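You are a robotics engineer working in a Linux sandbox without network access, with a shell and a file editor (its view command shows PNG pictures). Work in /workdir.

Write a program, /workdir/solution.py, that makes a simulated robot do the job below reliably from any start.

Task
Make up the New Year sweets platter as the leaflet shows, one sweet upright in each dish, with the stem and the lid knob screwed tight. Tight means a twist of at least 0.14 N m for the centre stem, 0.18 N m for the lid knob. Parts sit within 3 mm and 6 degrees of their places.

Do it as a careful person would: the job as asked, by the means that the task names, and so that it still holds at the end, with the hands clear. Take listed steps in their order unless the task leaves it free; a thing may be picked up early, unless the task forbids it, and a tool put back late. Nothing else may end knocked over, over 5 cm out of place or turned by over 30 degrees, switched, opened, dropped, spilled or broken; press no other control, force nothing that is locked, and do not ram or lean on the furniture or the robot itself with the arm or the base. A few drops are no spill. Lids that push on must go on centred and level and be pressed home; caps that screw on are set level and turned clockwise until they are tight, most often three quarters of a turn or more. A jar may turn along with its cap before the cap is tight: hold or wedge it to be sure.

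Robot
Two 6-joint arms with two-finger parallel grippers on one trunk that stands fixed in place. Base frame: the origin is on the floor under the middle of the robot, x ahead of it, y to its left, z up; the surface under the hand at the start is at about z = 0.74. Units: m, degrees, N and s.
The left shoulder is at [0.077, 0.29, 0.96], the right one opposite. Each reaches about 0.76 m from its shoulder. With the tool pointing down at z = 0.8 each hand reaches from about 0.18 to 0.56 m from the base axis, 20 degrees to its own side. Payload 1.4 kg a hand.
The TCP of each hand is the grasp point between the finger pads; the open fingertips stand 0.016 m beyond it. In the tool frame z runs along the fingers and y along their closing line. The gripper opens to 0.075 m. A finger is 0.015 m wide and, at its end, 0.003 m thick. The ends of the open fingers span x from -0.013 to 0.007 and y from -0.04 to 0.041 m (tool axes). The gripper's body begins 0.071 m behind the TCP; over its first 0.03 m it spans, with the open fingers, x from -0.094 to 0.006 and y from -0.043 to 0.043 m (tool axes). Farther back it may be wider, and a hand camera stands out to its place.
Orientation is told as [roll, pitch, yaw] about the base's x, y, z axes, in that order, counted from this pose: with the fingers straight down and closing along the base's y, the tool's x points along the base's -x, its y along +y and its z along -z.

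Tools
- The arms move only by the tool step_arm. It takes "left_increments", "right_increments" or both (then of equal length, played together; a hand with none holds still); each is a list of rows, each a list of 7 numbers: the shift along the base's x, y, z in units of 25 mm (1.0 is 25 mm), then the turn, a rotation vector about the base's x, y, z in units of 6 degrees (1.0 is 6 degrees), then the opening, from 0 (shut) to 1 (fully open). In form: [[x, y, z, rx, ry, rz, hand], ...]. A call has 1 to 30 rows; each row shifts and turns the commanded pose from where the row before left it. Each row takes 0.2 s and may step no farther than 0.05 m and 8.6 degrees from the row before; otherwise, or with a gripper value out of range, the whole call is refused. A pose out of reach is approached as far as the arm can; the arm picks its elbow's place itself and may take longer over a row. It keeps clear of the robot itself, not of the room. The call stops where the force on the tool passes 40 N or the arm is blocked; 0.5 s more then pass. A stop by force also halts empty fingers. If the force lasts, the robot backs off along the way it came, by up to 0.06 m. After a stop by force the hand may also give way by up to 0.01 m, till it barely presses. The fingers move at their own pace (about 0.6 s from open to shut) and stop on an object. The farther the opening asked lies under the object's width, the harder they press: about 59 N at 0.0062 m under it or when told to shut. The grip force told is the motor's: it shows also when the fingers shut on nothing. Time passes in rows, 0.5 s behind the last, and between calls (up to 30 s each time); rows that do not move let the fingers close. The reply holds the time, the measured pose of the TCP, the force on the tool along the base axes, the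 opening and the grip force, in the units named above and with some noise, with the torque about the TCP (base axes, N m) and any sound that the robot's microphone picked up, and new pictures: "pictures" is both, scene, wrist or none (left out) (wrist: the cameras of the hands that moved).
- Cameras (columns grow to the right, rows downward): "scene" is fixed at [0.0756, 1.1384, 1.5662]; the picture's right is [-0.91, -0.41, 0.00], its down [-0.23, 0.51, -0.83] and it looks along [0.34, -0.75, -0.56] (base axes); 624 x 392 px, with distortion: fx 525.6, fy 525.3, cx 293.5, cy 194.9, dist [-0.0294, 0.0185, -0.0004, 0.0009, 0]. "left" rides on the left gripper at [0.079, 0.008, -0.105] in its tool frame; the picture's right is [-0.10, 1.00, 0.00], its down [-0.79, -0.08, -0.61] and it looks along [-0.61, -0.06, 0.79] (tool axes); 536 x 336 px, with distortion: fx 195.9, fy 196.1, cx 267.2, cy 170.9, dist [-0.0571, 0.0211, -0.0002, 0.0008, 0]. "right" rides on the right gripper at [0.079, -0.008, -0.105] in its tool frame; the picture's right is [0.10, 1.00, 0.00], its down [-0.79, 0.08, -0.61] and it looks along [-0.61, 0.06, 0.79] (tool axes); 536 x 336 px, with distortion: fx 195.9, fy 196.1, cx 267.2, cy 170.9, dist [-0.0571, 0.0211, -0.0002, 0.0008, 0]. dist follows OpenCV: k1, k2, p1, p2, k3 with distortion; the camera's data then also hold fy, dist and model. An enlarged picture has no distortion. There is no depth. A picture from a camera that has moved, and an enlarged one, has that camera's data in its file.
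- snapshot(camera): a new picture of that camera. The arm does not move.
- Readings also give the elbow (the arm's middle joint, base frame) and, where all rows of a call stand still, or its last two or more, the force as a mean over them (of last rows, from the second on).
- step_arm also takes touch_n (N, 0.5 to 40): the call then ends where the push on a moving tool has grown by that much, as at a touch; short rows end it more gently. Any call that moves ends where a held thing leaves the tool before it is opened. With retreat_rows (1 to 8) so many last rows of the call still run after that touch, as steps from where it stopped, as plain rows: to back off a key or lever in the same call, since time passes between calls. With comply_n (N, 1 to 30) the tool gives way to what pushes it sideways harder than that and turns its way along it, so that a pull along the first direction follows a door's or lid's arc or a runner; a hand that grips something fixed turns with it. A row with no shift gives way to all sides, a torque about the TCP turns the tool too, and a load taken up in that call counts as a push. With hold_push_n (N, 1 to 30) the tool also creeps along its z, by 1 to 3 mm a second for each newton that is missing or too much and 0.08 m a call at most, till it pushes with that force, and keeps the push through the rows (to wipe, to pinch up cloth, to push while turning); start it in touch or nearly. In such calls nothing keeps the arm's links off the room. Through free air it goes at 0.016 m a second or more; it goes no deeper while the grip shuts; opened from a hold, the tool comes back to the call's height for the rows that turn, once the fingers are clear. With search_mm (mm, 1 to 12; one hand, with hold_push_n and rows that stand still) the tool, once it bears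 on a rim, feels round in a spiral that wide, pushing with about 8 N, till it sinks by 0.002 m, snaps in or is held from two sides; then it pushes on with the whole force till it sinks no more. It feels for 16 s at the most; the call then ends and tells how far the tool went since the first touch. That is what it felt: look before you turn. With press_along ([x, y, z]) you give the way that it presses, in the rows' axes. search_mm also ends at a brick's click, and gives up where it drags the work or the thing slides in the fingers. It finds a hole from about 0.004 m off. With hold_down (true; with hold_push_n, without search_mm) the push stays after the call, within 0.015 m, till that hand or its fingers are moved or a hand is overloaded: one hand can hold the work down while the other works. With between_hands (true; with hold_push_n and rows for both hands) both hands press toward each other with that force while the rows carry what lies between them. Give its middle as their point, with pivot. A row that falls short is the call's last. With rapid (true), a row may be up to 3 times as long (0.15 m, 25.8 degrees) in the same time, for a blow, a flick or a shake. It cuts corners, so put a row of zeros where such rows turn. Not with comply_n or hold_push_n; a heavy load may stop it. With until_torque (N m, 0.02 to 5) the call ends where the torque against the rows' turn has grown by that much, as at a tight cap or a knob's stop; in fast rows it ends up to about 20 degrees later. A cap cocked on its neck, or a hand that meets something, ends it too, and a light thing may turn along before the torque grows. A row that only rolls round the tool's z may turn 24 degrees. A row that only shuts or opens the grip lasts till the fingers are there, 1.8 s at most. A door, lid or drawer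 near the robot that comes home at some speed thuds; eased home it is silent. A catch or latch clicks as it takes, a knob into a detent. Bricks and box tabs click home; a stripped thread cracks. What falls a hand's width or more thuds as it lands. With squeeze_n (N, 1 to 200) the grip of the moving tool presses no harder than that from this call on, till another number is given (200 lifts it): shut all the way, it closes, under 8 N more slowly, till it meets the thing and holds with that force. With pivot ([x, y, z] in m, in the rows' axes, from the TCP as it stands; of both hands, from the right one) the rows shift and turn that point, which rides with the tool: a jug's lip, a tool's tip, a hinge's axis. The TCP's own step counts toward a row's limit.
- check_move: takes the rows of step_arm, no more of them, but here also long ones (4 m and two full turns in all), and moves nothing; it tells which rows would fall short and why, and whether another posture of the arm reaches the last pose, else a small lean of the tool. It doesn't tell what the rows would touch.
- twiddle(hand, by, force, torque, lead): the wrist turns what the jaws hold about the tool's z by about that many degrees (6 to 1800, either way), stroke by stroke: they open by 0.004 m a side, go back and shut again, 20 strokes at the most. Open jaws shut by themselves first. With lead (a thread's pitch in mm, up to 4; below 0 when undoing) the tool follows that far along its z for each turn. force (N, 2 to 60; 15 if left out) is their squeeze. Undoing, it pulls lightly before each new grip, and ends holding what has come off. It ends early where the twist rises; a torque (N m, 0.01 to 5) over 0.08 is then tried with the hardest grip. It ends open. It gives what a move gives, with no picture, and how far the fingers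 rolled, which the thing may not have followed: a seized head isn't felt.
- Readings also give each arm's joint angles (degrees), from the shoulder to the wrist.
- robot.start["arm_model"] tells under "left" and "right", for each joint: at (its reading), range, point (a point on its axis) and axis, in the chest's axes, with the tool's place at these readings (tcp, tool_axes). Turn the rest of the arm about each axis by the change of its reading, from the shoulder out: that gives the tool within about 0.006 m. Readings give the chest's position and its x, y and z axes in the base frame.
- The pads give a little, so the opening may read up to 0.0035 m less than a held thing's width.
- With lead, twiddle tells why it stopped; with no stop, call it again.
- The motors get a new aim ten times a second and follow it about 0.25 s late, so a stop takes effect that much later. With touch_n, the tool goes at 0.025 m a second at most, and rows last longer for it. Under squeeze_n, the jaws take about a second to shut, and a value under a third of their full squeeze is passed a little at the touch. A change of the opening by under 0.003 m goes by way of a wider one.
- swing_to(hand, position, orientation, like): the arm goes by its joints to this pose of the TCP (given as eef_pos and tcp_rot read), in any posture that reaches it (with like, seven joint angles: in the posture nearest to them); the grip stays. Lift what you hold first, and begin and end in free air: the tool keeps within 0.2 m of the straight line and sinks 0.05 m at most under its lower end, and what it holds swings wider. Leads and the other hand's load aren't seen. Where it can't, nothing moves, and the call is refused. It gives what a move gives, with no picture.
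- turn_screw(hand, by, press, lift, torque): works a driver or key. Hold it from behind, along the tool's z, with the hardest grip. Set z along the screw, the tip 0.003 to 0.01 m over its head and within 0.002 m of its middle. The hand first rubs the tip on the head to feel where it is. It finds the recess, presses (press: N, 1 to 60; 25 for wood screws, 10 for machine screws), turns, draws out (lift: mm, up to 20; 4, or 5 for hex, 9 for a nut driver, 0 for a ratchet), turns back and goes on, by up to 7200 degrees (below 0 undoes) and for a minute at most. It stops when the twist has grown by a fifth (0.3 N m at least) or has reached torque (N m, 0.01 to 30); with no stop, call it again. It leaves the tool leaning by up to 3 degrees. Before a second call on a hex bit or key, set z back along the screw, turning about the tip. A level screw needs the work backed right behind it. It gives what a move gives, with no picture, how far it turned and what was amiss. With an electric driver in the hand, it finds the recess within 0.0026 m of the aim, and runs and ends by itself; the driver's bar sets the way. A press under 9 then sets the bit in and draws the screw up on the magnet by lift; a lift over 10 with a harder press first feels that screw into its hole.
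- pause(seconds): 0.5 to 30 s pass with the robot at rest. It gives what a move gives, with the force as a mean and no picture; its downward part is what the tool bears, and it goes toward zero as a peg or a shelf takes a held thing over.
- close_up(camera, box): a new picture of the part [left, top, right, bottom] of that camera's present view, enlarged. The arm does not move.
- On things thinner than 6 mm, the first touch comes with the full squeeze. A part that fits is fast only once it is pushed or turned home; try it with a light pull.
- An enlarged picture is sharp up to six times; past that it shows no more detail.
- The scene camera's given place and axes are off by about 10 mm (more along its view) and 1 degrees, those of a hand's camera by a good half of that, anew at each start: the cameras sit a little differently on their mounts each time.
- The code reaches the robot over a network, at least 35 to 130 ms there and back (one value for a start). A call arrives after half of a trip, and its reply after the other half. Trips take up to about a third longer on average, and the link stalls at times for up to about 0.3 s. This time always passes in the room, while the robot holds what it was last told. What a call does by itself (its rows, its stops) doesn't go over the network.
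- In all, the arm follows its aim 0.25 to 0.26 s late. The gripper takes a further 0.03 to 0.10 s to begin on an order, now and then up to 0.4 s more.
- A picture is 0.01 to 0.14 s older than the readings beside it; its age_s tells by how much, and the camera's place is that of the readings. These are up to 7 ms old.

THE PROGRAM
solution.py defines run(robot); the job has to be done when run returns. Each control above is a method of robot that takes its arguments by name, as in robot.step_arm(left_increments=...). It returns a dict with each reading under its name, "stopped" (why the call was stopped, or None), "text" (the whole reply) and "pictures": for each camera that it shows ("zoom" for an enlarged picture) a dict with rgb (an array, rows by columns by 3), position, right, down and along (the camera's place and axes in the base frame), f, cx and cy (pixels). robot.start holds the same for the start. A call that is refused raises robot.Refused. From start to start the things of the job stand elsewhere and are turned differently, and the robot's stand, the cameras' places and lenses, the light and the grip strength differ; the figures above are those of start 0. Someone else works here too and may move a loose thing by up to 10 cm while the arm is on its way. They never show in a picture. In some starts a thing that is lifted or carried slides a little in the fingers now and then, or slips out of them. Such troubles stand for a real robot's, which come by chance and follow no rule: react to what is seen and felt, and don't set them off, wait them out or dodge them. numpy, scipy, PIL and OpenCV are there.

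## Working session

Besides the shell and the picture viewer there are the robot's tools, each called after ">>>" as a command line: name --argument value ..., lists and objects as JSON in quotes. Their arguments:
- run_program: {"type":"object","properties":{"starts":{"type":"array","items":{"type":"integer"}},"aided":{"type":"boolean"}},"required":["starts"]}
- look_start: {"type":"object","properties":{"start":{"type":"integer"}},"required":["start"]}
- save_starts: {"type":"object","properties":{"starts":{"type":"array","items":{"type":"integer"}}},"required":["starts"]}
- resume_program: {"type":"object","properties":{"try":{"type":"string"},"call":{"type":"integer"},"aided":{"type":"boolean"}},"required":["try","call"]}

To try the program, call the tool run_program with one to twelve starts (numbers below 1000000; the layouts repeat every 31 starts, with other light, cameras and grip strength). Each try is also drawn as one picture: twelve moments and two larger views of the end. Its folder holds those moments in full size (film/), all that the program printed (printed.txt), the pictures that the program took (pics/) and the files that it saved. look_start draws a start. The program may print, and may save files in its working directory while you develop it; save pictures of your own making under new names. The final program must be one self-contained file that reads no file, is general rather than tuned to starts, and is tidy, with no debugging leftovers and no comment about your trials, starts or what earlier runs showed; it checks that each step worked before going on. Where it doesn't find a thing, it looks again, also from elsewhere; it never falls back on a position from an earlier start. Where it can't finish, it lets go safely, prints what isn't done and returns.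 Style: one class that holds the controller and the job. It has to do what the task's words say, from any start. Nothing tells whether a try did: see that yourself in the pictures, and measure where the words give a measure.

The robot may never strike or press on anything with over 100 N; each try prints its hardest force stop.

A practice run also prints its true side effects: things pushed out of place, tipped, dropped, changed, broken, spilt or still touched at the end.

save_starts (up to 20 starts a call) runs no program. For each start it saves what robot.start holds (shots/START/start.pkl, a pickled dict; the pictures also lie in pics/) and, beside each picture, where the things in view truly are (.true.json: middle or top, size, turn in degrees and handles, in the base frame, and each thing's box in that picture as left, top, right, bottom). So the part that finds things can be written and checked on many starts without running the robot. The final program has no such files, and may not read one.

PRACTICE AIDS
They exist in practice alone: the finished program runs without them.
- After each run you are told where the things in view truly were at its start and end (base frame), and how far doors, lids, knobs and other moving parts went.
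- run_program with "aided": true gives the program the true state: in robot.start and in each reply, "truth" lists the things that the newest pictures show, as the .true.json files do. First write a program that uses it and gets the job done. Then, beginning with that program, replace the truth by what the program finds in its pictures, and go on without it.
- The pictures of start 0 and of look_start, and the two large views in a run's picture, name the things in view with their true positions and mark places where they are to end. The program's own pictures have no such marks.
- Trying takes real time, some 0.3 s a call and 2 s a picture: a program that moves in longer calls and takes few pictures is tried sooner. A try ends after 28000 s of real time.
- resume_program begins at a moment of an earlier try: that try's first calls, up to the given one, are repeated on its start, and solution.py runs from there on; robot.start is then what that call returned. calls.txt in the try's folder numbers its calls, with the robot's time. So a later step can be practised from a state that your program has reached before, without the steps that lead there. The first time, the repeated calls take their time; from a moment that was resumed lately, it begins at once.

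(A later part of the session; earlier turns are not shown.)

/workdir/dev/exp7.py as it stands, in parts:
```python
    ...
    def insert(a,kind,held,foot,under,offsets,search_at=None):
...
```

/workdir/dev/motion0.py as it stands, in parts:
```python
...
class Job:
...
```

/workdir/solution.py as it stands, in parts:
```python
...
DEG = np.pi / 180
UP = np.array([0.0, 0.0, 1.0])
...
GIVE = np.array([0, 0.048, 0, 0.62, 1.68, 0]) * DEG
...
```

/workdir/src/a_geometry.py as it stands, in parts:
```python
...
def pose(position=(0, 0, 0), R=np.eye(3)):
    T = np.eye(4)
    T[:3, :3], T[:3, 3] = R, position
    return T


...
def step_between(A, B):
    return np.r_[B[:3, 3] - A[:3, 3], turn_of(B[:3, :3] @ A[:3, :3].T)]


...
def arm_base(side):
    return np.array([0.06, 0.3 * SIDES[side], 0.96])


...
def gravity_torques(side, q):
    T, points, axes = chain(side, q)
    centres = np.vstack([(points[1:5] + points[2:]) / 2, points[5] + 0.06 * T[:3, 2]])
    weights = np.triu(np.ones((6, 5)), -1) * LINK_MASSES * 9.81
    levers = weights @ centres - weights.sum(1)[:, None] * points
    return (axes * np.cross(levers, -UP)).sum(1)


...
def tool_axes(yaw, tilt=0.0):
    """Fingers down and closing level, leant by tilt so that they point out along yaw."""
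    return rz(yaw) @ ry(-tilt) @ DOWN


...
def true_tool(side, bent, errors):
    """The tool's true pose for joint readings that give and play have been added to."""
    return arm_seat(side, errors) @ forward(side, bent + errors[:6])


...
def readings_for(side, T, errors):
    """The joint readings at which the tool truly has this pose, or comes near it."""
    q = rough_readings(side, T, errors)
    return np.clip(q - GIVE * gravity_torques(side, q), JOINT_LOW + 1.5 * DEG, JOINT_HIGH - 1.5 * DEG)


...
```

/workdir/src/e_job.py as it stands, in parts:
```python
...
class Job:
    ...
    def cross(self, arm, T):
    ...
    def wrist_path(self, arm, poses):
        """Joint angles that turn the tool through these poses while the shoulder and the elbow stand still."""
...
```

```bash
cd /workdir; sed -n 260,500p src/e_job.py; ls dev runs
```

```text
        """Updates what this picture shows of the things on the table and of the arm's errors. Tells what was seen."""
        view.arm.doubt = view.arm.doubt + np.diag(ERROR_DRIFTS ** 2)
        found = self.sightings(view, reach, 0.36)
        self.adjust(found, keep=True)
        self.set_camera(view)
        return {s.thing.number for s in found}

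    def check_fingers(self, arm):
        """Finds the camera's seat on the hand from the outline of the open fingers."""
        view = self.look(arm, apply(self.tool(arm), np.vstack(finger_lumps(0.075, 2))))
        view.free = np.pad(np.ones(np.subtract(view.free.shape, 4), np.float32), 2)
        fingers = alone("fingers")
        guesses = [pose(view.tool[:3, 3] + d * view.T[:3, 2], view.tool[:3, :3]) for d in (-0.012, 0, 0.012)]
        fitted = max((fit(view, fingers, T, [0.008] * 3 + [0.012] * 3, 0.007) for T in guesses), key=lambda f: f.match)
        if fitted.match > 0.5:
            J = sensitivity(arm.side, view.bent, arm.errors, arm.mount, fitted.T[:3, 3]) * (np.arange(17) // 6 == 1)
            noise = np.linalg.inv(fitted.information + np.eye(6)) + np.diag(np.square([0.0005] * 3 + [0.01] * 3))
            gain = arm.doubt @ J.T @ np.linalg.inv(J @ arm.doubt @ J.T + noise)
            arm.expected = arm.errors = arm.errors + gain @ step_between(fitted.T, view.tool)
            arm.doubt = arm.doubt - gain @ J @ arm.doubt

    def platter_in(self, view, near, reach):
        """The platter's fit, from a guess that may be well off, also in height."""
        parts = self.parts(self.platter)
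        guesses = [moved(near, np.array([0, 0, z, 0, 0, a * DEG])) for z in (-0.02, 0, 0.02) for a in (-15, 0, 15)]
        T, _ = search(view, parts, guesses, reach, 0.003)
        for slack in (0.008, 0.003):
            fitted = fit(view, parts, T, [0.02] * 3 + [0.08, 0.08, 0.2], slack)
            T = fitted.T
        return fitted if fitted.match > 0.5 and fitted.shown > 0.35 else None

    def survey(self):
        """Looks the table over with both hands, which also tells their errors."""
        views = []
        for arm in self.arms.values():
            for k, lookout in enumerate(LOOKOUTS):
                self.travel(arm, self.posture(arm, *lookout))
                if k in (0, 5):
                    self.check_fingers(arm)
                views.append(self.look(arm))
        self.make_out(views)
        self.room = leaflet_room(self.platter.T)
        for thing in self.things:
            self.find(thing)
        feet = np.vstack([apply(t.T, body_points(t.kind)) for t in self.things])
        self.table = cv2.convexHull(np.float32(feet[:, :2]))

    def make_out(self, views):
        """Finds the platter in the views, then by its help the rest, and from all of it the arms' errors."""
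        found = []
        for view in views:
            self.set_camera(view)
            fits = [self.platter_in(view, pose(place), 0.05) for place in patches(view, "platter")[:1]]
            found += [(view, f) for f in fits if f and abs(heading(f.T)) < 30 * DEG]
        if not found:
            raise LookupError("no platter in sight")
        self.platter.T, self.platter.lost = standing(np.median([f.T[:2, 3] for _, f in found], axis=0)), False
        self.adjust([sighting(view, self.platter, f) for view, f in found], keep=False)
        seen = []
        for view in views:
            self.set_camera(view)
            seen += [(kind, f) for kind in ORDER for f in candidates(view, kind) if f.shown > 0.5]
        votes = [sum(max(0, g.match - 0.3) ** 2 for other, g in seen if other == kind and apart(f.T, g.T) < 0.015)
                 + 0.1 * f.match for kind, f in seen]
        for k in np.argsort(votes)[::-1]:
            kind, f = seen[k]
            missing = [t for t in self.things if t.kind == kind and t.lost]
            if missing and votes[k] > 0.2 and all(apart(f.T, t.T) > 0.6 * (KINDS[kind].radius + KINDS[t.kind].radius)
                                                  for t in self.resting()):
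                missing[0].T, missing[0].lost = standing(f.T[:2, 3], heading(f.T)), False
        for reach, keep in ((0.012, False), (0.004, True)):
            self.adjust([s for view in views for s in self.sightings(view, reach, 0.5)], keep)

    def lookouts(self, near):
        """Arms and poses to look from: first round this place, if there is one, then all over the table."""
        arms = list(self.arms.values())
        if near is not None:
            arms.sort(key=lambda arm: apart(near, pose(arm_base(arm.side))) + 0.08 * arm.parked)
            x, y = near[:2, 3] - arm_base(arms[0].side)[:2]
            for back, height, turn in ((0.06, 0.14, 0), (0.03, 0.16, 50), (0.03, 0.16, -50), (0.14, 0.2, 0)):
                swing, out = np.arctan2(y, x), np.clip(np.hypot(x, y) - back, 0.2, 0.5)
                place = arm_base(arms[0].side)[:2] + out * rz(swing)[:2, 0]
                yield arms[0], pose([*place, TABLE + height], tool_axes(swing + turn * DEG, (out - 0.2) * 100 * DEG))
        for arm, lookout in product(arms, LOOKOUTS):
            yield arm, self.posture(arm, *lookout)

    def find(self, thing):
        """Looks for a thing, if it is lost, from one place after another."""
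        for arm, T in self.lookouts(thing.T) if thing.lost else ():
            arm.opening = arm.opening if arm.thing else 0.075
            self.travel(arm, T)
            view = self.look(arm)
            self.refresh(view)
            if self.recognise(view, thing):
                return
        if thing.lost:
            raise LookupError(f"a {KINDS[thing.kind].name} is not to be found")

    def recognise(self, view, thing):
        if thing is self.platter:
            fits = [f for f in [self.platter_in(view, thing.T, 0.12)] if f]
        else:
            peers = [t for t in self.resting() if (t.kind in SMALL) == (thing.kind in SMALL) and t is not self.platter]
            fits = [f for f in candidates(view, thing.kind) if f.match > LEAST_MATCH[thing.kind] + 0.1 and f.shown > 0.5
                    and all(apart(f.T, t.T) > 0.022 for t in peers)]
        if fits:
            T = max(fits, key=lambda f: f.match).T
            aloft = thing is not self.platter and apart(T, self.platter.T) < PLATTER_RADIUS
            thing.T, thing.lost = raised(standing(T[:2, 3], heading(T)), aloft * (FLOOR + 0.002)), False
        return not thing.lost

    def lose(self, thing, why):
        thing.lost = True
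        raise RuntimeError(f"the {KINDS[thing.kind].name} {why}")

    # ------------------------------------------------------------ planning

    def strain(self, arm, T, hand, ground, rise=HOVER):
        """How awkward it is to come down to this tool pose; inf if it is out of reach or the hand won't fit."""
        room, elbow = np.inf, np.inf
        for P in (T, raised(T, rise)):
            q = rough_readings(arm.side, P, arm.errors)
            room, elbow = min(room, joint_room(q)), min(elbow, q[2])
            if room < 4 * DEG:
                return np.inf
        if clearance(ground, apply(T, hand)) < 0.001:
            return np.inf
        return max(0, 55 - elbow / DEG) / 25 + max(0, 15 - room / DEG) / 10

    def stances(self, kind, T, ground, leaving, among=None):
        """For each arm and grasp that can take a thing at T (or leave it there): the strain, and T turned to suit."""
        folds, found = KINDS[kind].folds, {}
        turned = [T @ pose(R=rz(2 * np.pi * k / folds)) for k in range(folds)]
        rise = 0.085 if kind == "lid" and leaving else HOVER
        for side, number in product(self.arms, range(len(GRASPS[kind]))) if among is None else among:
            grasp = GRASPS[kind][number]
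            if apart(T, pose(arm_base(side))) < 0.85:
                strains = [self.strain(self.arms[side], P @ grasp.tool, grasp.hands[leaving], ground, rise)
                           + 0.1 * abs(wrapped(heading(P @ grasp.tool @ pose(R=DOWN)) - bearing(side, P))) for P in turned]
                if min(strains) < np.inf:
                    found[side, number] = min(strains) + grasp.drawback / 2, turned[np.argmin(strains)]
        return found

    def joined(self, thing, takes, leaves, seat=None):
        """The easiest move that takes a thing in one of these ways and leaves it in one of those, if there is any."""
        moves = [SimpleNamespace(strain=takes[key][0] + leaves[key][0], arm=self.arms[key[0]], thing=thing, seat=seat,
                                 grasp=GRASPS[thing.kind][key[1]], source=takes[key][1], goal=leaves[key][1])
                 for key in takes if key in leaves]
        return min(moves, key=lambda move: move.strain, default=None)

    def free_spots(self, thing, near, ground):
        """Well-spread places for a thing where the table is known to be and to be bare, the nearest first."""
        radius, spots = KINDS[thing.kind].radius, []
        bare = cv2.distanceTransform(np.uint8(ground < TABLE + 0.001), cv2.DIST_L2, 5) * CELL
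        grid = np.mgrid[0.24:0.62:0.015, -0.5:0.55:0.015].reshape(2, -1).T
        for xy in grid[np.argsort(np.linalg.norm(grid - near, axis=1))]:
            if (bare[tuple(cells(xy))] > radius + 0.015 and cv2.pointPolygonTest(self.table, tuple(xy), True) > 0.6 * radius
                    and all(np.linalg.norm(xy - other) > 0.05 for other in spots)):
                spots.append(xy)
        return spots[:14]

    def next_move(self, things):
        """The next move of one of these things: onto a seat or, where no grasp does that, to a spot on the way."""
        kind = things[0].kind
        astray = [t for t in things if apart(t.T, self.platter.T) < PLATTER_RADIUS + KINDS[kind].radius / 2][:1]
        things, ground = astray or things, self.ground(0.002, *astray)
        takes = [self.stances(kind, t.T, self.ground(0.003, t), False) for t in things]
        free = [seat for seat in self.seats if seat.kind == kind and not seat.thing]
        leaves = [self.stances(kind, self.platter.T @ seat.T, ground, True) for seat in free]
        direct = [[m for m in (self.joined(t, take, leave, seat) for t, take in zip(things, takes)) if m]
                  for seat, leave in zip(free, leaves)]
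        if any(direct):
            return min(min(filter(None, direct), key=len), key=lambda move: move.strain)
        best = np.inf, None
        for thing, take in zip(things, takes):
            ground = self.ground(0.005, thing)
            turns = {1: range(0, 360, 20), 2: range(0, 180, 30)}.get(KINDS[kind].folds, [0])
            for xy, yaw in product(self.free_spots(thing, self.platter.T[:2, 3] - [0.08, 0], ground) if take else (), turns):
                spot = standing(xy, yaw * DEG)
                there = self.joined(thing, take, self.stances(kind, spot, ground, True, take))
                for leave in leaves if there else ():
                    onward = self.joined(thing, self.stances(kind, spot, ground, False, leave), leave)
                    if onward and there.strain + onward.strain < best[0]:
                        best = there.strain + onward.strain, there
        return best[1]

    # ------------------------------------------------------------ handling

    def pick(self, move):
        """Looks at the thing from just above it and shuts the fingers on it."""
        arm, thing, grasp = move.arm, move.thing, move.grasp
        before, stance = thing.T, inverse(thing.T) @ move.source @ grasp.tool
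        arm.opening = grasp.openings[0]
        self.travel(arm, raised(before @ stance, HOVER))
        self.look_after(self.look(arm), thing)
        if np.abs(step_between(before, thing.T) / np.repeat([0.012, 12 * DEG], 3)).max() > 1:
            raise RuntimeError(f"the {KINDS[thing.kind].name} has been moved")
        stance, pad = thing.T @ stance, np.array([0, 0, 0.012])
        self.glide(arm, raised(stance, 0.02))
        self.trim(arm, pad, apply(stance, pad), 0.0015)
        for pace in (0.007, 0.002, 0.002):
            self.glide(arm, stance, pace)
            miss = step_between(stance, self.tool(arm))
            if abs(miss[2]) < 0.002:
                break
        if abs(miss[2]) > 0.004:
            raise RuntimeError(f"the fingers don't get down to the {KINDS[thing.kind].name}")
        self.trim(arm, pad, apply(stance, pad), 0.002)
        self.grip(arm, 0, grasp.squeeze)
        if not -0.0028 < arm.width - grasp.width < 0.0035:
            raise RuntimeError(f"the fingers missed the {KINDS[thing.kind].name}")
        off = apply(inverse(stance), self.tool(arm)[:3, 3]) * [1, 0, 1]
        arm.thing, arm.grasp, arm.held = thing, grasp, inverse(stance @ pose(off)) @ thing.T

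    def look_after(self, view, thing):
        """Updates a thing's pose from a picture that ought to show it."""
        seen = self.refresh(view)
        if thing.T[2, 3] != TABLE:
            lean = 0.04 if thing.kind in SMALL else 0.1
            fitted = self.measure(view, thing, thing.T, [0.004, 0.004, 0.001 if thing.kind in SMALL else 0.004,
                                                         lean, lean, yaw_spread(thing.kind)], 0.012)
            if fitted:
                thing.T, seen = fitted.T, {thing.number}
        if thing.number not in seen:
            self.lose(thing, "is not where it was")

    def check_hold(self, arm, view):
        """Measures how the thing sits in the fingers."""
        thing, T = arm.thing, view.tool @ arm.held
        spread = [0.002, 0.002, 0.0007, 0.02, 0.02] if thing.kind in SMALL else [0.003, 0.003, 0.002, 0.05, 0.05]
        fitted = self.measure(view, thing, T, spread + [yaw_spread(thing.kind) / 3], 0.008)
        if fitted:
            arm.held = inverse(view.tool) @ fitted.T

    def carry(self, move):
        arm, thing, seat = move.arm, move.thing, move.seat
        self.pick(move)
        arm.held = arm.held @ inverse(thing.T) @ thing.T @ pose(R=rz(wrapped(heading(move.source) - heading(thing.T) + np.pi / KINDS[thing.kind].folds, 2 * np.pi / KINDS[thing.kind].folds) * 0))
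dev:
cal.py
exp1.py
exp2.py
exp3.py
exp4.py
exp5.py
exp6.py
exp7.py
exp8.py
harness.py
kin.py
lib.py
mkexp.py
mock0.py
mont.py
motion0.py
plot.py
shapefit.py
vis0.py

runs:
002_start0
003_start0
004_start0
004_start3
004_start5
005_start3
006_start0
006_start5
007_start5
008_start5
008_start8
009_start0
009_start12
009_start17
009_start3
009_start8
011_start0
011_start12
011_start3
012_start0
012_start12
012_start3
013_start12
013_start3
014_start12
014_start3
```

View /workdir/start0/pics/000_scene.png

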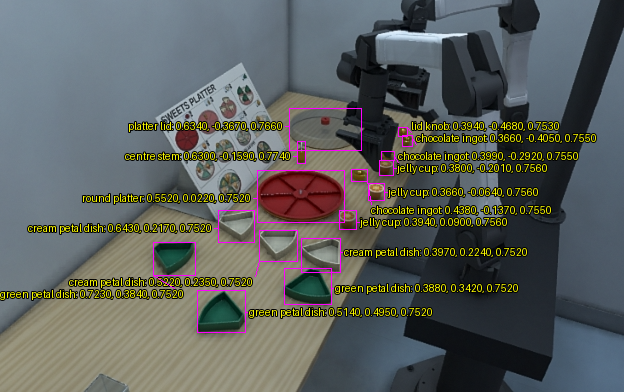

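```bash
cd /workdir; cat dev/mock0.py; cat dev/exp7.py; cat dev/mont.py; cat dev/mkexp.py
```

```text
import sys;sys.path.insert(0,'/workdir/dev')
from lib import *
import runpy,json,io,contextlib
from scipy.spatial.transform import Rotation as Rot
class Robot:
    class Refused(Exception): pass
    def __init__(s,st):
        s.start=pickle.load(open(f'/workdir/shots/{st}/start.pkl','rb'));s.start['truth']=pickle.load(open(f'/workdir/runs/009_start{st}/log.pkl','rb'))[0]['r']['truth']
        s.T={h:read_pose(s.start,h) for h in SIDES};s.w={h:.075 for h in SIDES};s.t=0
    def reply(s):
        r=dict(s.start,time=round(s.t,1),stopped=None,text='')
        for h in SIDES:
            q=joints_at(h,s.T[h])
            if joint_room(q)<-0.02: print('LIMIT',h,(q/DEG).round(0),s.T[h][:3,3],file=sys.stderr)
            r[h+'_eef_pos']=s.T[h][:3,3].round(4);r[h+'_tcp_rot']=Rot.from_matrix(s.T[h][:3,:3]@DOWN).as_euler('xyz',degrees=True).round(1);r[h+'_joint angles']=np.insert(q/DEG,2,0).round(1);r[h+'_grip_width']=s.w[h]
        return r
    def step_arm(s,**k):
        for h in SIDES:
            for row in k.get(h+'_increments',[]):
                assert np.linalg.norm(row[:3])<=2 and np.linalg.norm(row[3:6])<=8.6/6 and 0<=row[6]<=1,row
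                s.T[h]=moved(s.T[h],np.r_[np.array(row[:3])*.025,np.array(row[3:6])*6*DEG]);s.w[h]=row[6]*.075;s.t+=.2
        json.dumps(k);s.t+=.6;return s.reply()
    def close_up(s,camera,box):
        assert box[2]>box[0] and box[3]>box[1],box
        c=dict(s.start["pictures"][camera]);C=s.T[camera]@inverse(read_pose(s.start,camera))@camera_pose(c);c.update(position=C[:3,3],right=C[:3,0],down=C[:3,1],along=C[:3,2]);return dict(pictures=dict(zoom=c),truth=s.start["truth"])
    def __getattr__(s,n): return lambda **k:(json.dumps(k),s.reply())[1]
os.chdir('/tmp')
for st in map(int,sys.argv[1:]):
    r=Robot(st)
    with contextlib.redirect_stdout(io.StringIO()): runpy.run_path('/workdir/solution.py')['run'](r)
    print(st,'ok',round(r.t))
def at(x,y,h,yaw,tilt=0): return pose([x,y,0.74+h],tool_axes(yaw*DEG,tilt*DEG))
def main(j,robot):
    tr={}
    for t in robot.start['truth']: tr.setdefault(t['name'],[]).append(t)
    px,py,_=tr['round platter'][0]['centre'];st=px;pyaw=tr['round platter'][0]['yaw']+90
    for s in SIDES: j.arms[s].errors=np.array(CAL[px][s])
    L,R=j.arms['left'],j.arms['right']
    def pick(a,T,w,sq=25,up=0.06):
        a.opening=w/0.075
        j.glide(a,raised(T,0.07),0.035);j.glide(a,raised(T,0.03));h=j.settle(a,raised(T,0.03),0.001,3);j.glide(a,T,0.008);j.say(a,'down',(len(h),(step_between(T,j.tool(a))[:3]*1e3).round(1)))
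        j.grip(a,0,sq);j.grip(a,0);j.say(a,'shut');g=j.tool(a)
        if up: j.glide(a,raised(T,up),0.012)
        return g
    def insert(a,kind,held,foot,under,offsets,search_at=None):
        T=pose(foot,(j.tool(a)@held)[:3,:3]);T[:3,:3]=rz(heading(T))
        T=pose(foot,rz(yaw0-np.arctan2(-j.tool(a)[1,0],-j.tool(a)[0,0]))@T[:3,:3])
        j.glide(a,raised(T,0.03)@inverse(held));j.glide(a,raised(T,0.015)@inverse(held),0.008)
        v,r=look(j,a,np.vstack([ring(0.125,0.016)+[px,py,0.74],[foot+0.08*UP]]))
        f=fit(v,'platter',pose([px,py,0.74],rz(pyaw*DEG)),[.004]*3+[.01,.01,.1],0.004)
        print('  platter',f.T[:3,3].round(4),round(f.match,2))
        v,r=look(j,a,np.vstack([ring(0.03,-0.035),ring(0.03,0.07)])+(j.tool(a)@held)[:3,3])
        h=fit(v,kind,v.tool@held,[.002,.002,.0007,.02,.02,.001],0.003)
        print('  held',(step_between(v.tool@held,h.T)*1e3).round(1),round(h.match,2),h.T[:3,3].round(4),[(t['centre'],t['foot_top_z'],t['tilt']) for t in r.get('truth',[]) if t['name'].endswith(kind)])
        held=inverse(v.tool)@h.T;goal=np.r_[f.T[:2,3],foot[2]]
        if under=='stem':
            s=fit(v,'lid',pose([*goal[:2],0.7557]),[.002,.002,.0005,.005,.005,.001],0.003);print('  boss',s.T[:3,3].round(4),round(s.match,2))
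        for off in offsets:
            T[:3,3]=goal+np.r_[off,0]
            j.glide(a,raised(T,0.012)@inverse(held),0.008) if off is not offsets[0] else None
            j.glide(a,raised(T,0.004)@inverse(held),0.004)
            if search_at is not None and off is search_at:
                r=j.take(robot.step_arm(right_increments=[[0,0,0,0,0,0,0]]*5,hold_push_n=5,search_mm=6,press_along=[0,0,-1]),'search');a.aim=read_pose(r,a.side);j.say(a,'search');P=(j.tool(a)@held)[:3,3]
            else:
                print('  trim',trim(j,a,held,T[:3,3]))
                P=sink(j,a,held,(j.tool(a)@held)[2,3]-goal[2]+0.008)
            j.say(a,'sunk',(off,((P-goal)*1e3).round(1)))
            if P[2]<goal[2]-0.0035: break
        T[:3,3]=goal-[0,0,0.012 if kind!='lid' else 0.034];j.glide(a,T@inverse(held),0.003);j.say(a,'deep',(((j.tool(a)@held)[:3,3]-goal)*1e3).round(1))
        return goal
    def strokes(a,name,centre,h,tilt,n,sq,press=3):
        def q_at(y,dz=0): return readings_for(a.side,pose([*centre[:2],0.74+h+dz],tool_axes(yaw0+y*DEG,tilt*DEG)),a.errors)
        a.opening=0.042/0.075
        j.glide(a,pose([*centre[:2],0.74+h+0.01],tool_axes(yaw0,tilt*DEG)),0.01);j.follow(a,[q_at(y) for y in np.linspace(0,45,8)[1:]])
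        tight=0
        for k in range(n):
            j.grip(a,0,sq);j.say(a,'shut')
            path=[q_at(y) for y in np.linspace(45,-45,16)[1:]];before=[a.q]+path
            aims=[q+friction_lag(a.side,q)*np.clip((q-b)/(0.1*DEG),-1,1)*[1,0,0,1,1,1]+pushed(a,q,press) for q,b in zip(path,before)]
            r=j.send(a,aims,tag='stroke',until_torque=0.15);j.say(a,'stroke %d'%k,((joints_at(a.side,a.aim)-a.q)/DEG).round(1).tolist()+[round(a.q[5]/DEG,1)])
            j.truth(a,name);t=[t for t in j.log[-1]['r']['truth'] if t['name']=='round platter'];print('   platter',[(x['centre'],x['yaw']) for x in t])
            if r['stopped']:
                tight+=1
                if tight==1: break
            j.grip(a,0.042)
            j.follow(a,[q_at(y) for y in np.linspace(-45,45,13)[1:]])
        j.grip(a,0,200)
        q0=a.q;e=np.eye(6)[5]*np.sign(q_at(-10)[5]-q_at(0)[5])
        for k in range(0,9):
            j.send(a,[q0+pushed(a,q0,press+5)+e*k*0.6*DEG]*2,tag='tighten');j.say(a,'tighten',((joints_at(a.side,a.aim)-a.q)/DEG).round(2).tolist()+[round((a.q-q0)[5]/DEG,2)])
            if abs(j.last[a.side+'_ft_torque'][2])>0.42: break
        j.truth(a,name);j.send(a,[a.q]);j.grip(a,0.05);j.glide(a,raised(j.tool(a),0.08),0.012)
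    j.glide(L,at(0.25,0.35,0.22,20),0.035)
    if px==0.447:
        sx,sy=0.679,-0.304;g=pick(R,at(sx,sy,0.028,0,36),0.06);lid=(0.465,-0.365);knob=(0.304,-0.416)
    else:
        g=pose([px,py,0.74],rz(242*DEG))@pose([0.115,0,0.023],tool_axes(90*DEG,0));pick(R,g,0.024,30,0)
        g[:2,3]+=[-0.015,-0.06];j.glide(R,g,0.008);j.grip(R,0.024);j.glide(R,raised(g,0.1),0.012);t=j.truth(R,'round platter');px,py=t['centre'][:2];pyaw=t['yaw']+90
        sx,sy=0.45,-0.213;lid=(0.544,-0.369);knob=(0.352,-0.391);g=pick(R,at(sx,sy,0.031,10,15),0.05)
    yaw0=np.arctan2(py+0.3,px-0.06)
    held=inverse(g)@pose([sx,sy,0.74]);held[1,3]=0
    offs=[np.array(o)*1e-3 for o in ([[0,2.5],[2.0,0],[0,0],[1,1],[-1,-1]] if st==0.447 else [[0,3.],[0,0],[1,1],[-1,-1]])]
    goal=insert(R,'stem',held,np.array([px,py,0.764]),None,offs,None if st==0.447 else offs[0])
    j.grip(R,0.045);j.truth(R,'centre stem')
    strokes(R,'centre stem',goal,0.042,15,18,12)
    g=pick(R,at(*lid,0.041+0.016,0,20),0.05,40,0.085);held=inverse(g)@pose([*lid,0.74]);held[1,3]=0
    goal=insert(R,'lid',held,np.array([px,py,0.74+0.0795-0.038]),None,[np.zeros(2)])
    j.grip(R,0.05);j.glide(R,raised(j.tool(R),0.06),0.012);j.truth(R,'platter lid')
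    j.glide(R,at(*knob,0.10,-10,15),0.035);knob=j.truth(R,'lid knob')['centre'][:2]
    j.glide(R,at(*knob,0.05,-10,15),0.035);knob=j.truth(R,'lid knob')['centre'][:2]
    g=pick(R,at(*knob,0.004+0.015,-10,20),0.045,25,0.11);held=inverse(g)@pose([*knob,0.74]);held[1,3]=0
    goal=insert(R,'knob',held,np.array([px,py,0.74+0.0795]),'stem',[np.array(o)*1e-3 for o in ([0,0],[1,1],[-1,-1])])
    j.grip(R,0.045);j.truth(R,'lid knob')
    strokes(R,'lid knob',goal,0.067+0.021,20,18,12)
import numpy as np
from PIL import Image, ImageDraw
def mont(ims,fn,cols=3,labels=None):
    w=max(i.shape[1] for i in ims);h=max(i.shape[0] for i in ims);rows=(len(ims)+cols-1)//cols
    W=Image.new('RGB',(w*cols,h*rows));d=ImageDraw.Draw(W)
    for k,i in enumerate(ims):
        W.paste(Image.fromarray(np.uint8(i)),((k%cols)*w,(k//cols)*h))
        d.text(((k%cols)*w+3,(k//cols)*h+3),str(labels[k] if labels else k),fill=(0,255,255))
    W.save(fn)
import sys,pickle,numpy as np
X=pickle.load(open('/workdir/tmp/X.pkl','rb'))
px={0:0.552,3:0.447,8:0.555,12:0.485,17:0.539}
cal={px[k[0]]:{s:[round(float(v),5) for v in X[k[0],s][:17]] for s in('left','right')} for k in X}
src=''.join(open('/workdir/old/src1/'+f).read() for f in ('a_geometry.py','b_shapes.py','c_vision.py'))+open('/workdir/dev/motion0.py').read()+'\nCAL=%r\n'%cal+open(sys.argv[1]).read()
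open('/workdir/solution.py','w').write(src)
```

```bash
cd /workdir; python3 - <<'E'
import json,glob,pickle
import numpy as np
for s in range(20):
    t=json.load(open(glob.glob(f'shots/{s}/pics/*scene.true.json')[0]))
    if s==0: print(json.dumps(t)[:1500])
E
ls shots/0 shots/0/pics runs/013_start3 | head -50; cat dev/harness.py
```

```text
{"time_s": 0.0, "things": [{"name": "round platter", "centre": [0.552, 0.022, 0.752], "size": [0.238, 0.238, 0.024], "yaw": -90.0, "tilt": 0, "foot_top_z": [0.74, 0.764], "box": [257, 170, 344, 222]}, {"name": "cream petal dish", "centre": [0.397, 0.224, 0.752], "size": [0.104, 0.084, 0.024], "yaw": -10.0, "tilt": 0, "foot_top_z": [0.74, 0.764], "box": [301, 238, 340, 272]}, {"name": "jelly cup", "centre": [0.394, 0.09, 0.756], "size": [0.044, 0.044, 0.032], "yaw": -176.0, "tilt": 0, "foot_top_z": [0.74, 0.772], "box": [339, 210, 356, 229]}, {"name": "green petal dish", "centre": [0.388, 0.342, 0.752], "size": [0.104, 0.084, 0.024], "yaw": 10.0, "tilt": 0, "foot_top_z": [0.74, 0.764], "box": [284, 268, 331, 304]}, {"name": "chocolate ingot", "centre": [0.438, -0.137, 0.755], "size": [0.048, 0.033, 0.031], "yaw": 2.0, "tilt": 0, "foot_top_z": [0.74, 0.771], "box": [351, 169, 367, 181]}, {"name": "cream petal dish", "centre": [0.522, 0.235, 0.752], "size": [0.104, 0.084, 0.024], "yaw": 85.0, "tilt": 0, "foot_top_z": [0.74, 0.764], "box": [259, 230, 297, 261]}, {"name": "jelly cup", "centre": [0.366, -0.064, 0.756], "size": [0.044, 0.044, 0.032], "yaw": -170.0, "tilt": 0, "foot_top_z": [0.74, 0.772], "box": [368, 183, 384, 200]}, {"name": "green petal dish", "centre": [0.514, 0.495, 0.752], "size": [0.104, 0.084, 0.024], "yaw": -90.0, "tilt": 0, "foot_top_z": [0.74, 0.764], "box": [197, 290, 245, 332]}, {"name": "chocolate ingot", "centre":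 [0.366, -0.405, 0.755], "size": [0.048
runs/013_start3:
calls.txt
film
film.png
log.pkl
out.txt
pics
printed.txt
solution.py

shots/0:
pics
start.pkl

shots/0/pics:
000_left.json
000_left.png
000_left.true.json
000_right.json
000_right.png
000_right.true.json
000_scene.json
000_scene.png
000_scene.true.json
import pickle
class H:
    def __init__(s,robot):
        s.robot=robot; s.last=robot.start; s.log=[]
        s.cmd={h:read_pose(robot.start,h) for h in SIGN}; s.open={h:1.0 for h in SIGN}
        s.rec('start',robot.start)
    def rec(s,tag,r):
        if 'left_eef_pos' in r: s.last=r
        s.log.append(dict(tag=tag,r={k:v for k,v in r.items()},last={k:v for k,v in s.last.items() if k not in('pictures','text')},cmd={h:s.cmd[h].copy() for h in SIGN}))
        return r
    def save(s): pickle.dump(s.log,open('log.pkl','wb'))
    def rows(s,h,path,opening):
        out=[];T=s.cmd[h]
        for N in path:
            out.append([*map(float,(N[:3,3]-T[:3,3])/0.025),*map(float,np.degrees(logm(N[:3,:3]@T[:3,:3].T))/6),float(opening)]);T=N
        return out
    def line(s,A,B,v=0.025,w=6):
        d=B[:3,3]-A[:3,3];r=logm(B[:3,:3]@A[:3,:3].T)
        n=max(1,int(np.ceil(max(np.linalg.norm(d)/v,np.degrees(np.linalg.norm(r))/w))))
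        return [pose(expm(r*k/n)@A[:3,:3],A[:3,3]+d*k/n) for k in range(1,n+1)]
    def play(s,h,path,opening=None,tag='',**k):
        if opening is not None: s.open[h]=opening
        for i in range(0,len(path),30):
            part=path[i:i+30]
            r=s.robot.step_arm(**{h+'_increments':s.rows(h,part,s.open[h])},**k)
            s.cmd[h]=part[-1] if not r['stopped'] else read_pose(r,h)
            s.rec(tag,r)
            if r['stopped']: print('stopped',tag,r['stopped']);break
        return r
    def go(s,h,T,v=0.025,w=6,hold=2,**k):
        return s.play(h,s.line(s.cmd[h],T,v,w)+[T]*hold,**k)
    def snap(s,cam,tag=''): return s.rec(tag,s.robot.snapshot(camera=cam))
    def zoom(s,cam,box,tag=''):
        r=s.rec(tag,s.robot.close_up(camera=cam,box=[int(b) for b in box])); s.log[-1]['cam']=cam; s.log[-1]['box']=box; return r
    def show(s,h,tag=''):
        r=s.last; print(tag,r['time'],r[h+'_eef_pos'],r[h+'_tcp_rot'],r[h+'_ft_force'],r[h+'_ft_torque'],r[h+'_grip_width'],r[h+'_grip_force'],r['stopped'])
def run(robot):
    s=H(robot)
    try: main(s,robot)
    finally: s.save()
```

```bash
cd /workdir; cat > dev/load.py <<'E'
import os,sys,glob,json,pickle,time
sys.path.insert(0,'/workdir/dev')
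for f in sorted(glob.glob('/workdir/src/[a-e]_*.py')):
    exec(compile(open(f).read(),f,'exec'),globals())
np.set_printoptions(linewidth=200,suppress=True,precision=4)
E
cat > tmp/w1.py <<'E'
import sys;sys.path.insert(0,'/workdir/dev')
from load import *
for side,xy in (('left',(0.41,0.03)),('right',(0.41,0.03)),('left',(0.49,0.05))):
  for off in (0,40,-40):
    arm=SimpleNamespace(side=side,errors=np.zeros(17))
    x,y=np.array(xy)-arm_base(side)[:2];b=np.arctan2(y,x)+off*DEG
    st=lambda a:pose([*xy,TABLE+0.04],tool_axes(b+a*DEG,15*DEG))
    A=np.linspace(50,-50,11)
    full=np.array([readings_for(side,st(a),arm.errors) for a in A])
    print(side,xy,off,'full ranges',(full.min(0)/DEG).round(0),(full.max(0)/DEG).round(0))
    arm.q=full[0].copy();arm.q[1:3]=full[:,1:3].mean(0)
    P=Job.wrist_path(None,arm,[st(a) for a in A])
    E=np.array([step_between(st(a),true_tool(side,q+GIVE*gravity_torques(side,q),arm.errors)) for a,q in zip(A,P)])
    print('   xyz mm',(np.abs(E[:,:3]).max(0)*1e3).round(1),'z',(E[:,2]*1e3).round(1)[::2],'tilt',np.array([e[3:]@st(a)[:3,1] for a,e in zip(A,E)]).__truediv__(DEG).round(1)[::2],'lean',np.array([e[3:]@np.cross(st(a)[:3,1],UP) for a,e in zip(A,E)]).__truediv__(DEG).round(1)[::2])
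E
python3 tmp/w1.py; grep -h -A1 "stroke 1[3-6]\|tighten" runs/013_start3/out.txt | cut -c1-260 | head -40
```

```text
left (0.41, 0.03) 0 full ranges [ 38.  44.  87.  31.  78. -49.] [ 38.  45.  90.  38. 102.  49.]
   xyz mm [0.  0.  0.6] z [-0.6  0.   0.4  0.4  0.  -0.6] tilt [-0.6  0.1  0.6  0.6  0.1 -0.6] lean [-0.7  0.   0.1 -0.1 -0.   0.7]
left (0.41, 0.03) 40 full ranges [ 38.  44.  82.  31.  87. -10.] [ 38.  47.  90.  50. 105.  90.]
   xyz mm [0. 0. 1.] z [-1.  -0.8 -0.3  0.3  0.6  0.6] tilt [ 0.1 -0.4 -0.   0.9  1.5  1.5] lean [-3.  -1.3 -0.   0.5  0.3 -0.3]
left (0.41, 0.03) -40 full ranges [ 38.  44.  82.  31.  75. -90.] [38. 47. 90. 50. 93. 10.]
   xyz mm [0. 0. 1.] z [ 0.6  0.6  0.3 -0.3 -0.8 -1. ] tilt [ 1.5  1.5  0.9 -0.  -0.4  0.1] lean [ 0.3 -0.3 -0.5  0.   1.3  3. ]
right (0.41, 0.03) 0 full ranges [ 43.  52.  71.  38.  78. -49.] [ 43.  53.  74.  45. 102.  49.]
   xyz mm [0.  0.  0.6] z [-0.6  0.   0.4  0.4  0.  -0.6] tilt [-0.6  0.1  0.6  0.6  0.1 -0.6] lean [-0.7  0.   0.1 -0.1 -0.   0.7]
right (0.41, 0.03) 40 full ranges [ 43.  52.  65.  38.  75. -90.] [43. 56. 74. 58. 93. 10.]
   xyz mm [0. 0. 1.] z [-1.  -0.8 -0.3  0.3  0.6  0.6] tilt [ 0.1 -0.4  0.   0.9  1.5  1.5] lean [-3.  -1.3  0.   0.5  0.3 -0.3]
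right (0.41, 0.03) -40 full ranges [ 43.  52.  65.  38.  87. -10.] [ 43.  56.  74.  58. 105.  90.]
   xyz mm [0. 0. 1.] z [ 0.6  0.6  0.3 -0.3 -0.8 -1. ] tilt [ 1.5  1.5  0.9  0.  -0.4  0.1] lean [ 0.3 -0.3 -0.5 -0.   1.3  3. ]
left (0.49, 0.05) 0 full ranges [ 30.  56.  63.  42.  78. -49.] [ 30.  57.  67.  49. 102.  49.]
   xyz mm [0.  0.  0.6] z [-0.6  0.   0.4  0.4  0.  -0.6] tilt [-0.6  0.1  0.6  0.6  0.1 -0.6] lean [-0.7  0.   0.1 -0.1 -0.   0.7]
left (0.49, 0.05) 40 full ranges [ 30.  56.  56.  42.  87. -10.] [ 30.  61.  67.  63. 105.  90.]
   xyz mm [0. 0. 1.] z [-1.  -0.8 -0.3  0.3  0.6  0.6] tilt [ 0.1 -0.4  0.   0.9  1.5  1.5] lean [-3.  -1.3  0.   0.5  0.3 -0.3]
left (0.49, 0.05) -40 full ranges [ 30.  56.  56.  42.  75. -90.] [30. 61. 67. 63. 93. 10.]
   xyz mm [0. 0. 1.] z [ 0.6  0.6  0.3 -0.3 -0.8 -1. ] tilt [ 1.5  1.5  0.9  0.  -0.4  0.1] lean [ 0.3 -0.3 -0.5 -0.   1.3  3. ]
stroke 13 t 214.5 p [445.2 -30.6 775.6] F [-3.9, -3.0, 0.7] M [-0.08, 0.06, 0.09] w 0.0226 16.1  [-0.0, 0.9, -0.8, 3.1, 1.2, 2.7, np.float64(40.4)]
   truth centre stem [0.446, -0.031, 0.787] -31.0 0 [0.753, 0.821] {}
--
stroke 14 t 225.4 p [443.8 -30.7 775.4] F [-3.7, -3.2, 2.1] M [-0.1, 0.03, 0.07] w 0.023 12.8  [-0.1, 0.9, -0.8, 2.9, 1.6, 2.6, np.float64(40.5)]
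   truth centre stem [0.446, -0.031, 0.786] -121.0 0 [0.752, 0.82] {}
--
stroke 15 t 236.5 p [444.5 -30.4 775. ] F [-0.1, 0.8, 0.5] M [-0.08, 0.05, -0.1] w 0.0231 11.2 stopped in row 14 (right hand): the torque grew by the amount asked; the commanded pose is now the measured one [0.0, 0.0, -0.0, 0.0, -0.0, 0.0, np.float64(31.4)]
   > stopped in row 14 (right hand): the torque grew by the amount asked; the commanded pose is now the measured one
--
tighten t 239.1 p [444.2 -30.7 774.6] F [-0.7, -0.1, 6.5] M [-0.06, 0.07, -0.1] w 0.0222 55.1  [0.1, 2.5, 1.31, 0.9, -0.06, 0.04, np.float64(-0.03)]
tighten t 240.1 p [444.2 -30.7 774.6] F [0.2, 0.9, 7.5] M [-0.05, 0.05, -0.03] w 0.0222 54.8  [-0.02, 2.48, 1.32, 0.92, -0.12, 0.63, np.float64(-0.02)]
tighten t 241.2 p [444.2 -30.7 774.6] F [0.2, -0.5, 6.9] M [0.0, 0.06, 0.05] w 0.0222 55.0  [-0.02, 2.47, 1.33, 0.92, -0.12, 1.23, np.float64(-0.02)]
tighten t 242.3 p [444.2 -30.7 774.6] F [0.3, 0.1, 7.4] M [-0.09, 0.0, 0.11] w 0.0222 54.6  [0.03, 2.48, 1.32, 0.93, -0.04, 1.76, np.float64(0.06)]
tighten t 243.3 p [444.2 -30.7 774.6] F [0.0, -0.4, 7.0] M [-0.08, -0.02, 0.14] w 0.0222 54.3  [0.01, 2.48, 1.32, 0.92, -0.04, 2.31, np.float64(0.1)]
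tighten t 244.4 p [444.2 -30.7 774.6] F [-1.3, -0.2, 7.0] M [-0.09, -0.02, 0.17] w 0.0222 54.7  [-0.0, 2.48, 1.32, 0.93, -0.04, 2.9, np.float64(0.11)]
tighten t 245.5 p [444.2 -30.6 774.6] F [-0.4, -0.3, 7.5] M [-0.08, 0.02, 0.26] w 0.0222 54.8  [-0.05, 2.48, 1.32, 0.92, -0.12, 3.39, np.float64(0.23)]
tighten t 246.6 p [444.1 -30.3 774.6] F [-0.7, -1.7, 7.0] M [-0.1, 0.01, 0.25] w 0.0222 54.6  [0.01, 2.48, 1.3, 0.91, -0.12, 3.51, np.float64(0.7)]
tighten t 247.7 p [444.2 -29.9 774.6] F [-2.5, -1.6, 7.3] M [-0.08, 0.05, 0.28] w 0.0222 54.9  [-0.01, 2.41, 1.4, 0.79, -0.24, 3.51, np.float64(1.3)]
   truth centre stem [0.446, -0.031, 0.786] 158.0 0 [0.752, 0.82] {}
--
stroke 13 t 479.0 p [442.1 -32.8 812. ] F [-2.7, -3.5, -1.2] M [0.02, -0.01, 0.08] w 0.0002 0.1  [0.2, 0.6, -2.4, 4.9, 1.0, 2.6, np.float64(41.2)]
   truth lid knob [0.304, -0.416, 0.753] 174.0 0 [0.74, 0.765] {}
--
stroke 14 t 489.2 p [443.2 -34.  809.8] F [-1.7, -4.8, -0.4] M [0.06, 0.0, 0.07] w 0.0 44.3  [0.3, 0.4, -2.7, 5.4, 0.9, 2.7, np.float64(41.1)]
   truth lid knob [0.304, -0.416, 0.753] 174.0 0 [0.74, 0.765] {}
--
stroke 15 t 499.4 p [441.9 -32.1 812. ] F [-2.8, -4.2, -1.5] M [0.06, -0.04, 0.04] w 0.0 44.3  [0.1, 0.8, -2.8, 5.4, 0.9, 2.5, np.float64(41.3)]
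   truth lid knob [0.304, -0.416, 0.753] 174.0 0 [0.74, 0.765] {}
--
stroke 16 t 510.4 p [441.9 -34.2 811. ] F [-1.6, -3.6, 0.3] M [0.03, 0.04, 0.09] w 0.0 0.4  [0.2, 0.8, -3.1, 5.4, 0.6, 2.4, np.float64(41.4)]
   truth lid knob [0.304, -0.416, 0.753] 174.0 0 [0.74, 0.765] {}
--
tighten t 528.3 p [432.  -24.7 800.4] F [-0.3, 0.1, 2.0] M [0.01, 0.03, 0.01] w 0.0001 44.8  [-0.52, 0.36, 1.43, 1.52, 0.62, -0.04, np.float64(0.07)]
tighten t 529.4 p [431.7 -24.8 799.7] F [1.0, 0.3, 3.0] M [-0.04, 0.04, 0.04] w 0.0001 44.8  [-0.54, 0.31, 1.37, 1.56, 0.62, 0.57, np.float64(0.07)]
tighten t 530.4 p [431.5 -24.8 799.6] F [-1.7, -1.8, 3.1] M [-0.05, -0.02, 0.06] w 0.0001 44.3  [-0.51, 0.3, 1.36, 1.55, 0.62, 0.98, np.float64(0.25)]
tighten t 531.5 p [431.  -24.6 799.4] F [0.1, 0.4, 2.3] M [-0.06, 0.0, 0.04] w 0.0001 45.0  [-0.5, 0.29, 1.34, 1.61, 0.64, 0.86, np.float64(0.98)]
tighten t 532.6 p [430.8 -24.7 799.3] F [0.2, 0.3, 1.9] M [-0.08, 0.01, 0.06] w 0.0001 44.4  [-0.53, 0.28, 1.32, 1.62, 0.64, 1.35, np.float64(1.09)]
tighten t 533.7 p [430.2 -24.6 799.1] F [0.3, 1.0, 2.4] M [-0.08, -0.02, 0.08] w 0.0001 44.7  [-0.52, 0.25, 1.32, 1.61, 0.63, 1.23, np.float64(1.81)]
tighten t 534.7 p [429.6 -24.6 798.7] F [-0.6, -0.7, 2.8] M [-0.08, 0.03, 0.04] w 0.0001 43.7  [-0.52, 0.19, 1.35, 1.63, 0.63, 1.15, np.float64(2.49)]
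tighten t 535.8 p [429.3 -24.3 798.7] F [0.4, 0.8, 2.2] M [-0.07, 0.05, 0.05] w 0.0001 44.6  [-0.52, 0.21, 1.33, 1.7, 0.63, 1.02, np.float64(3.22)]
```

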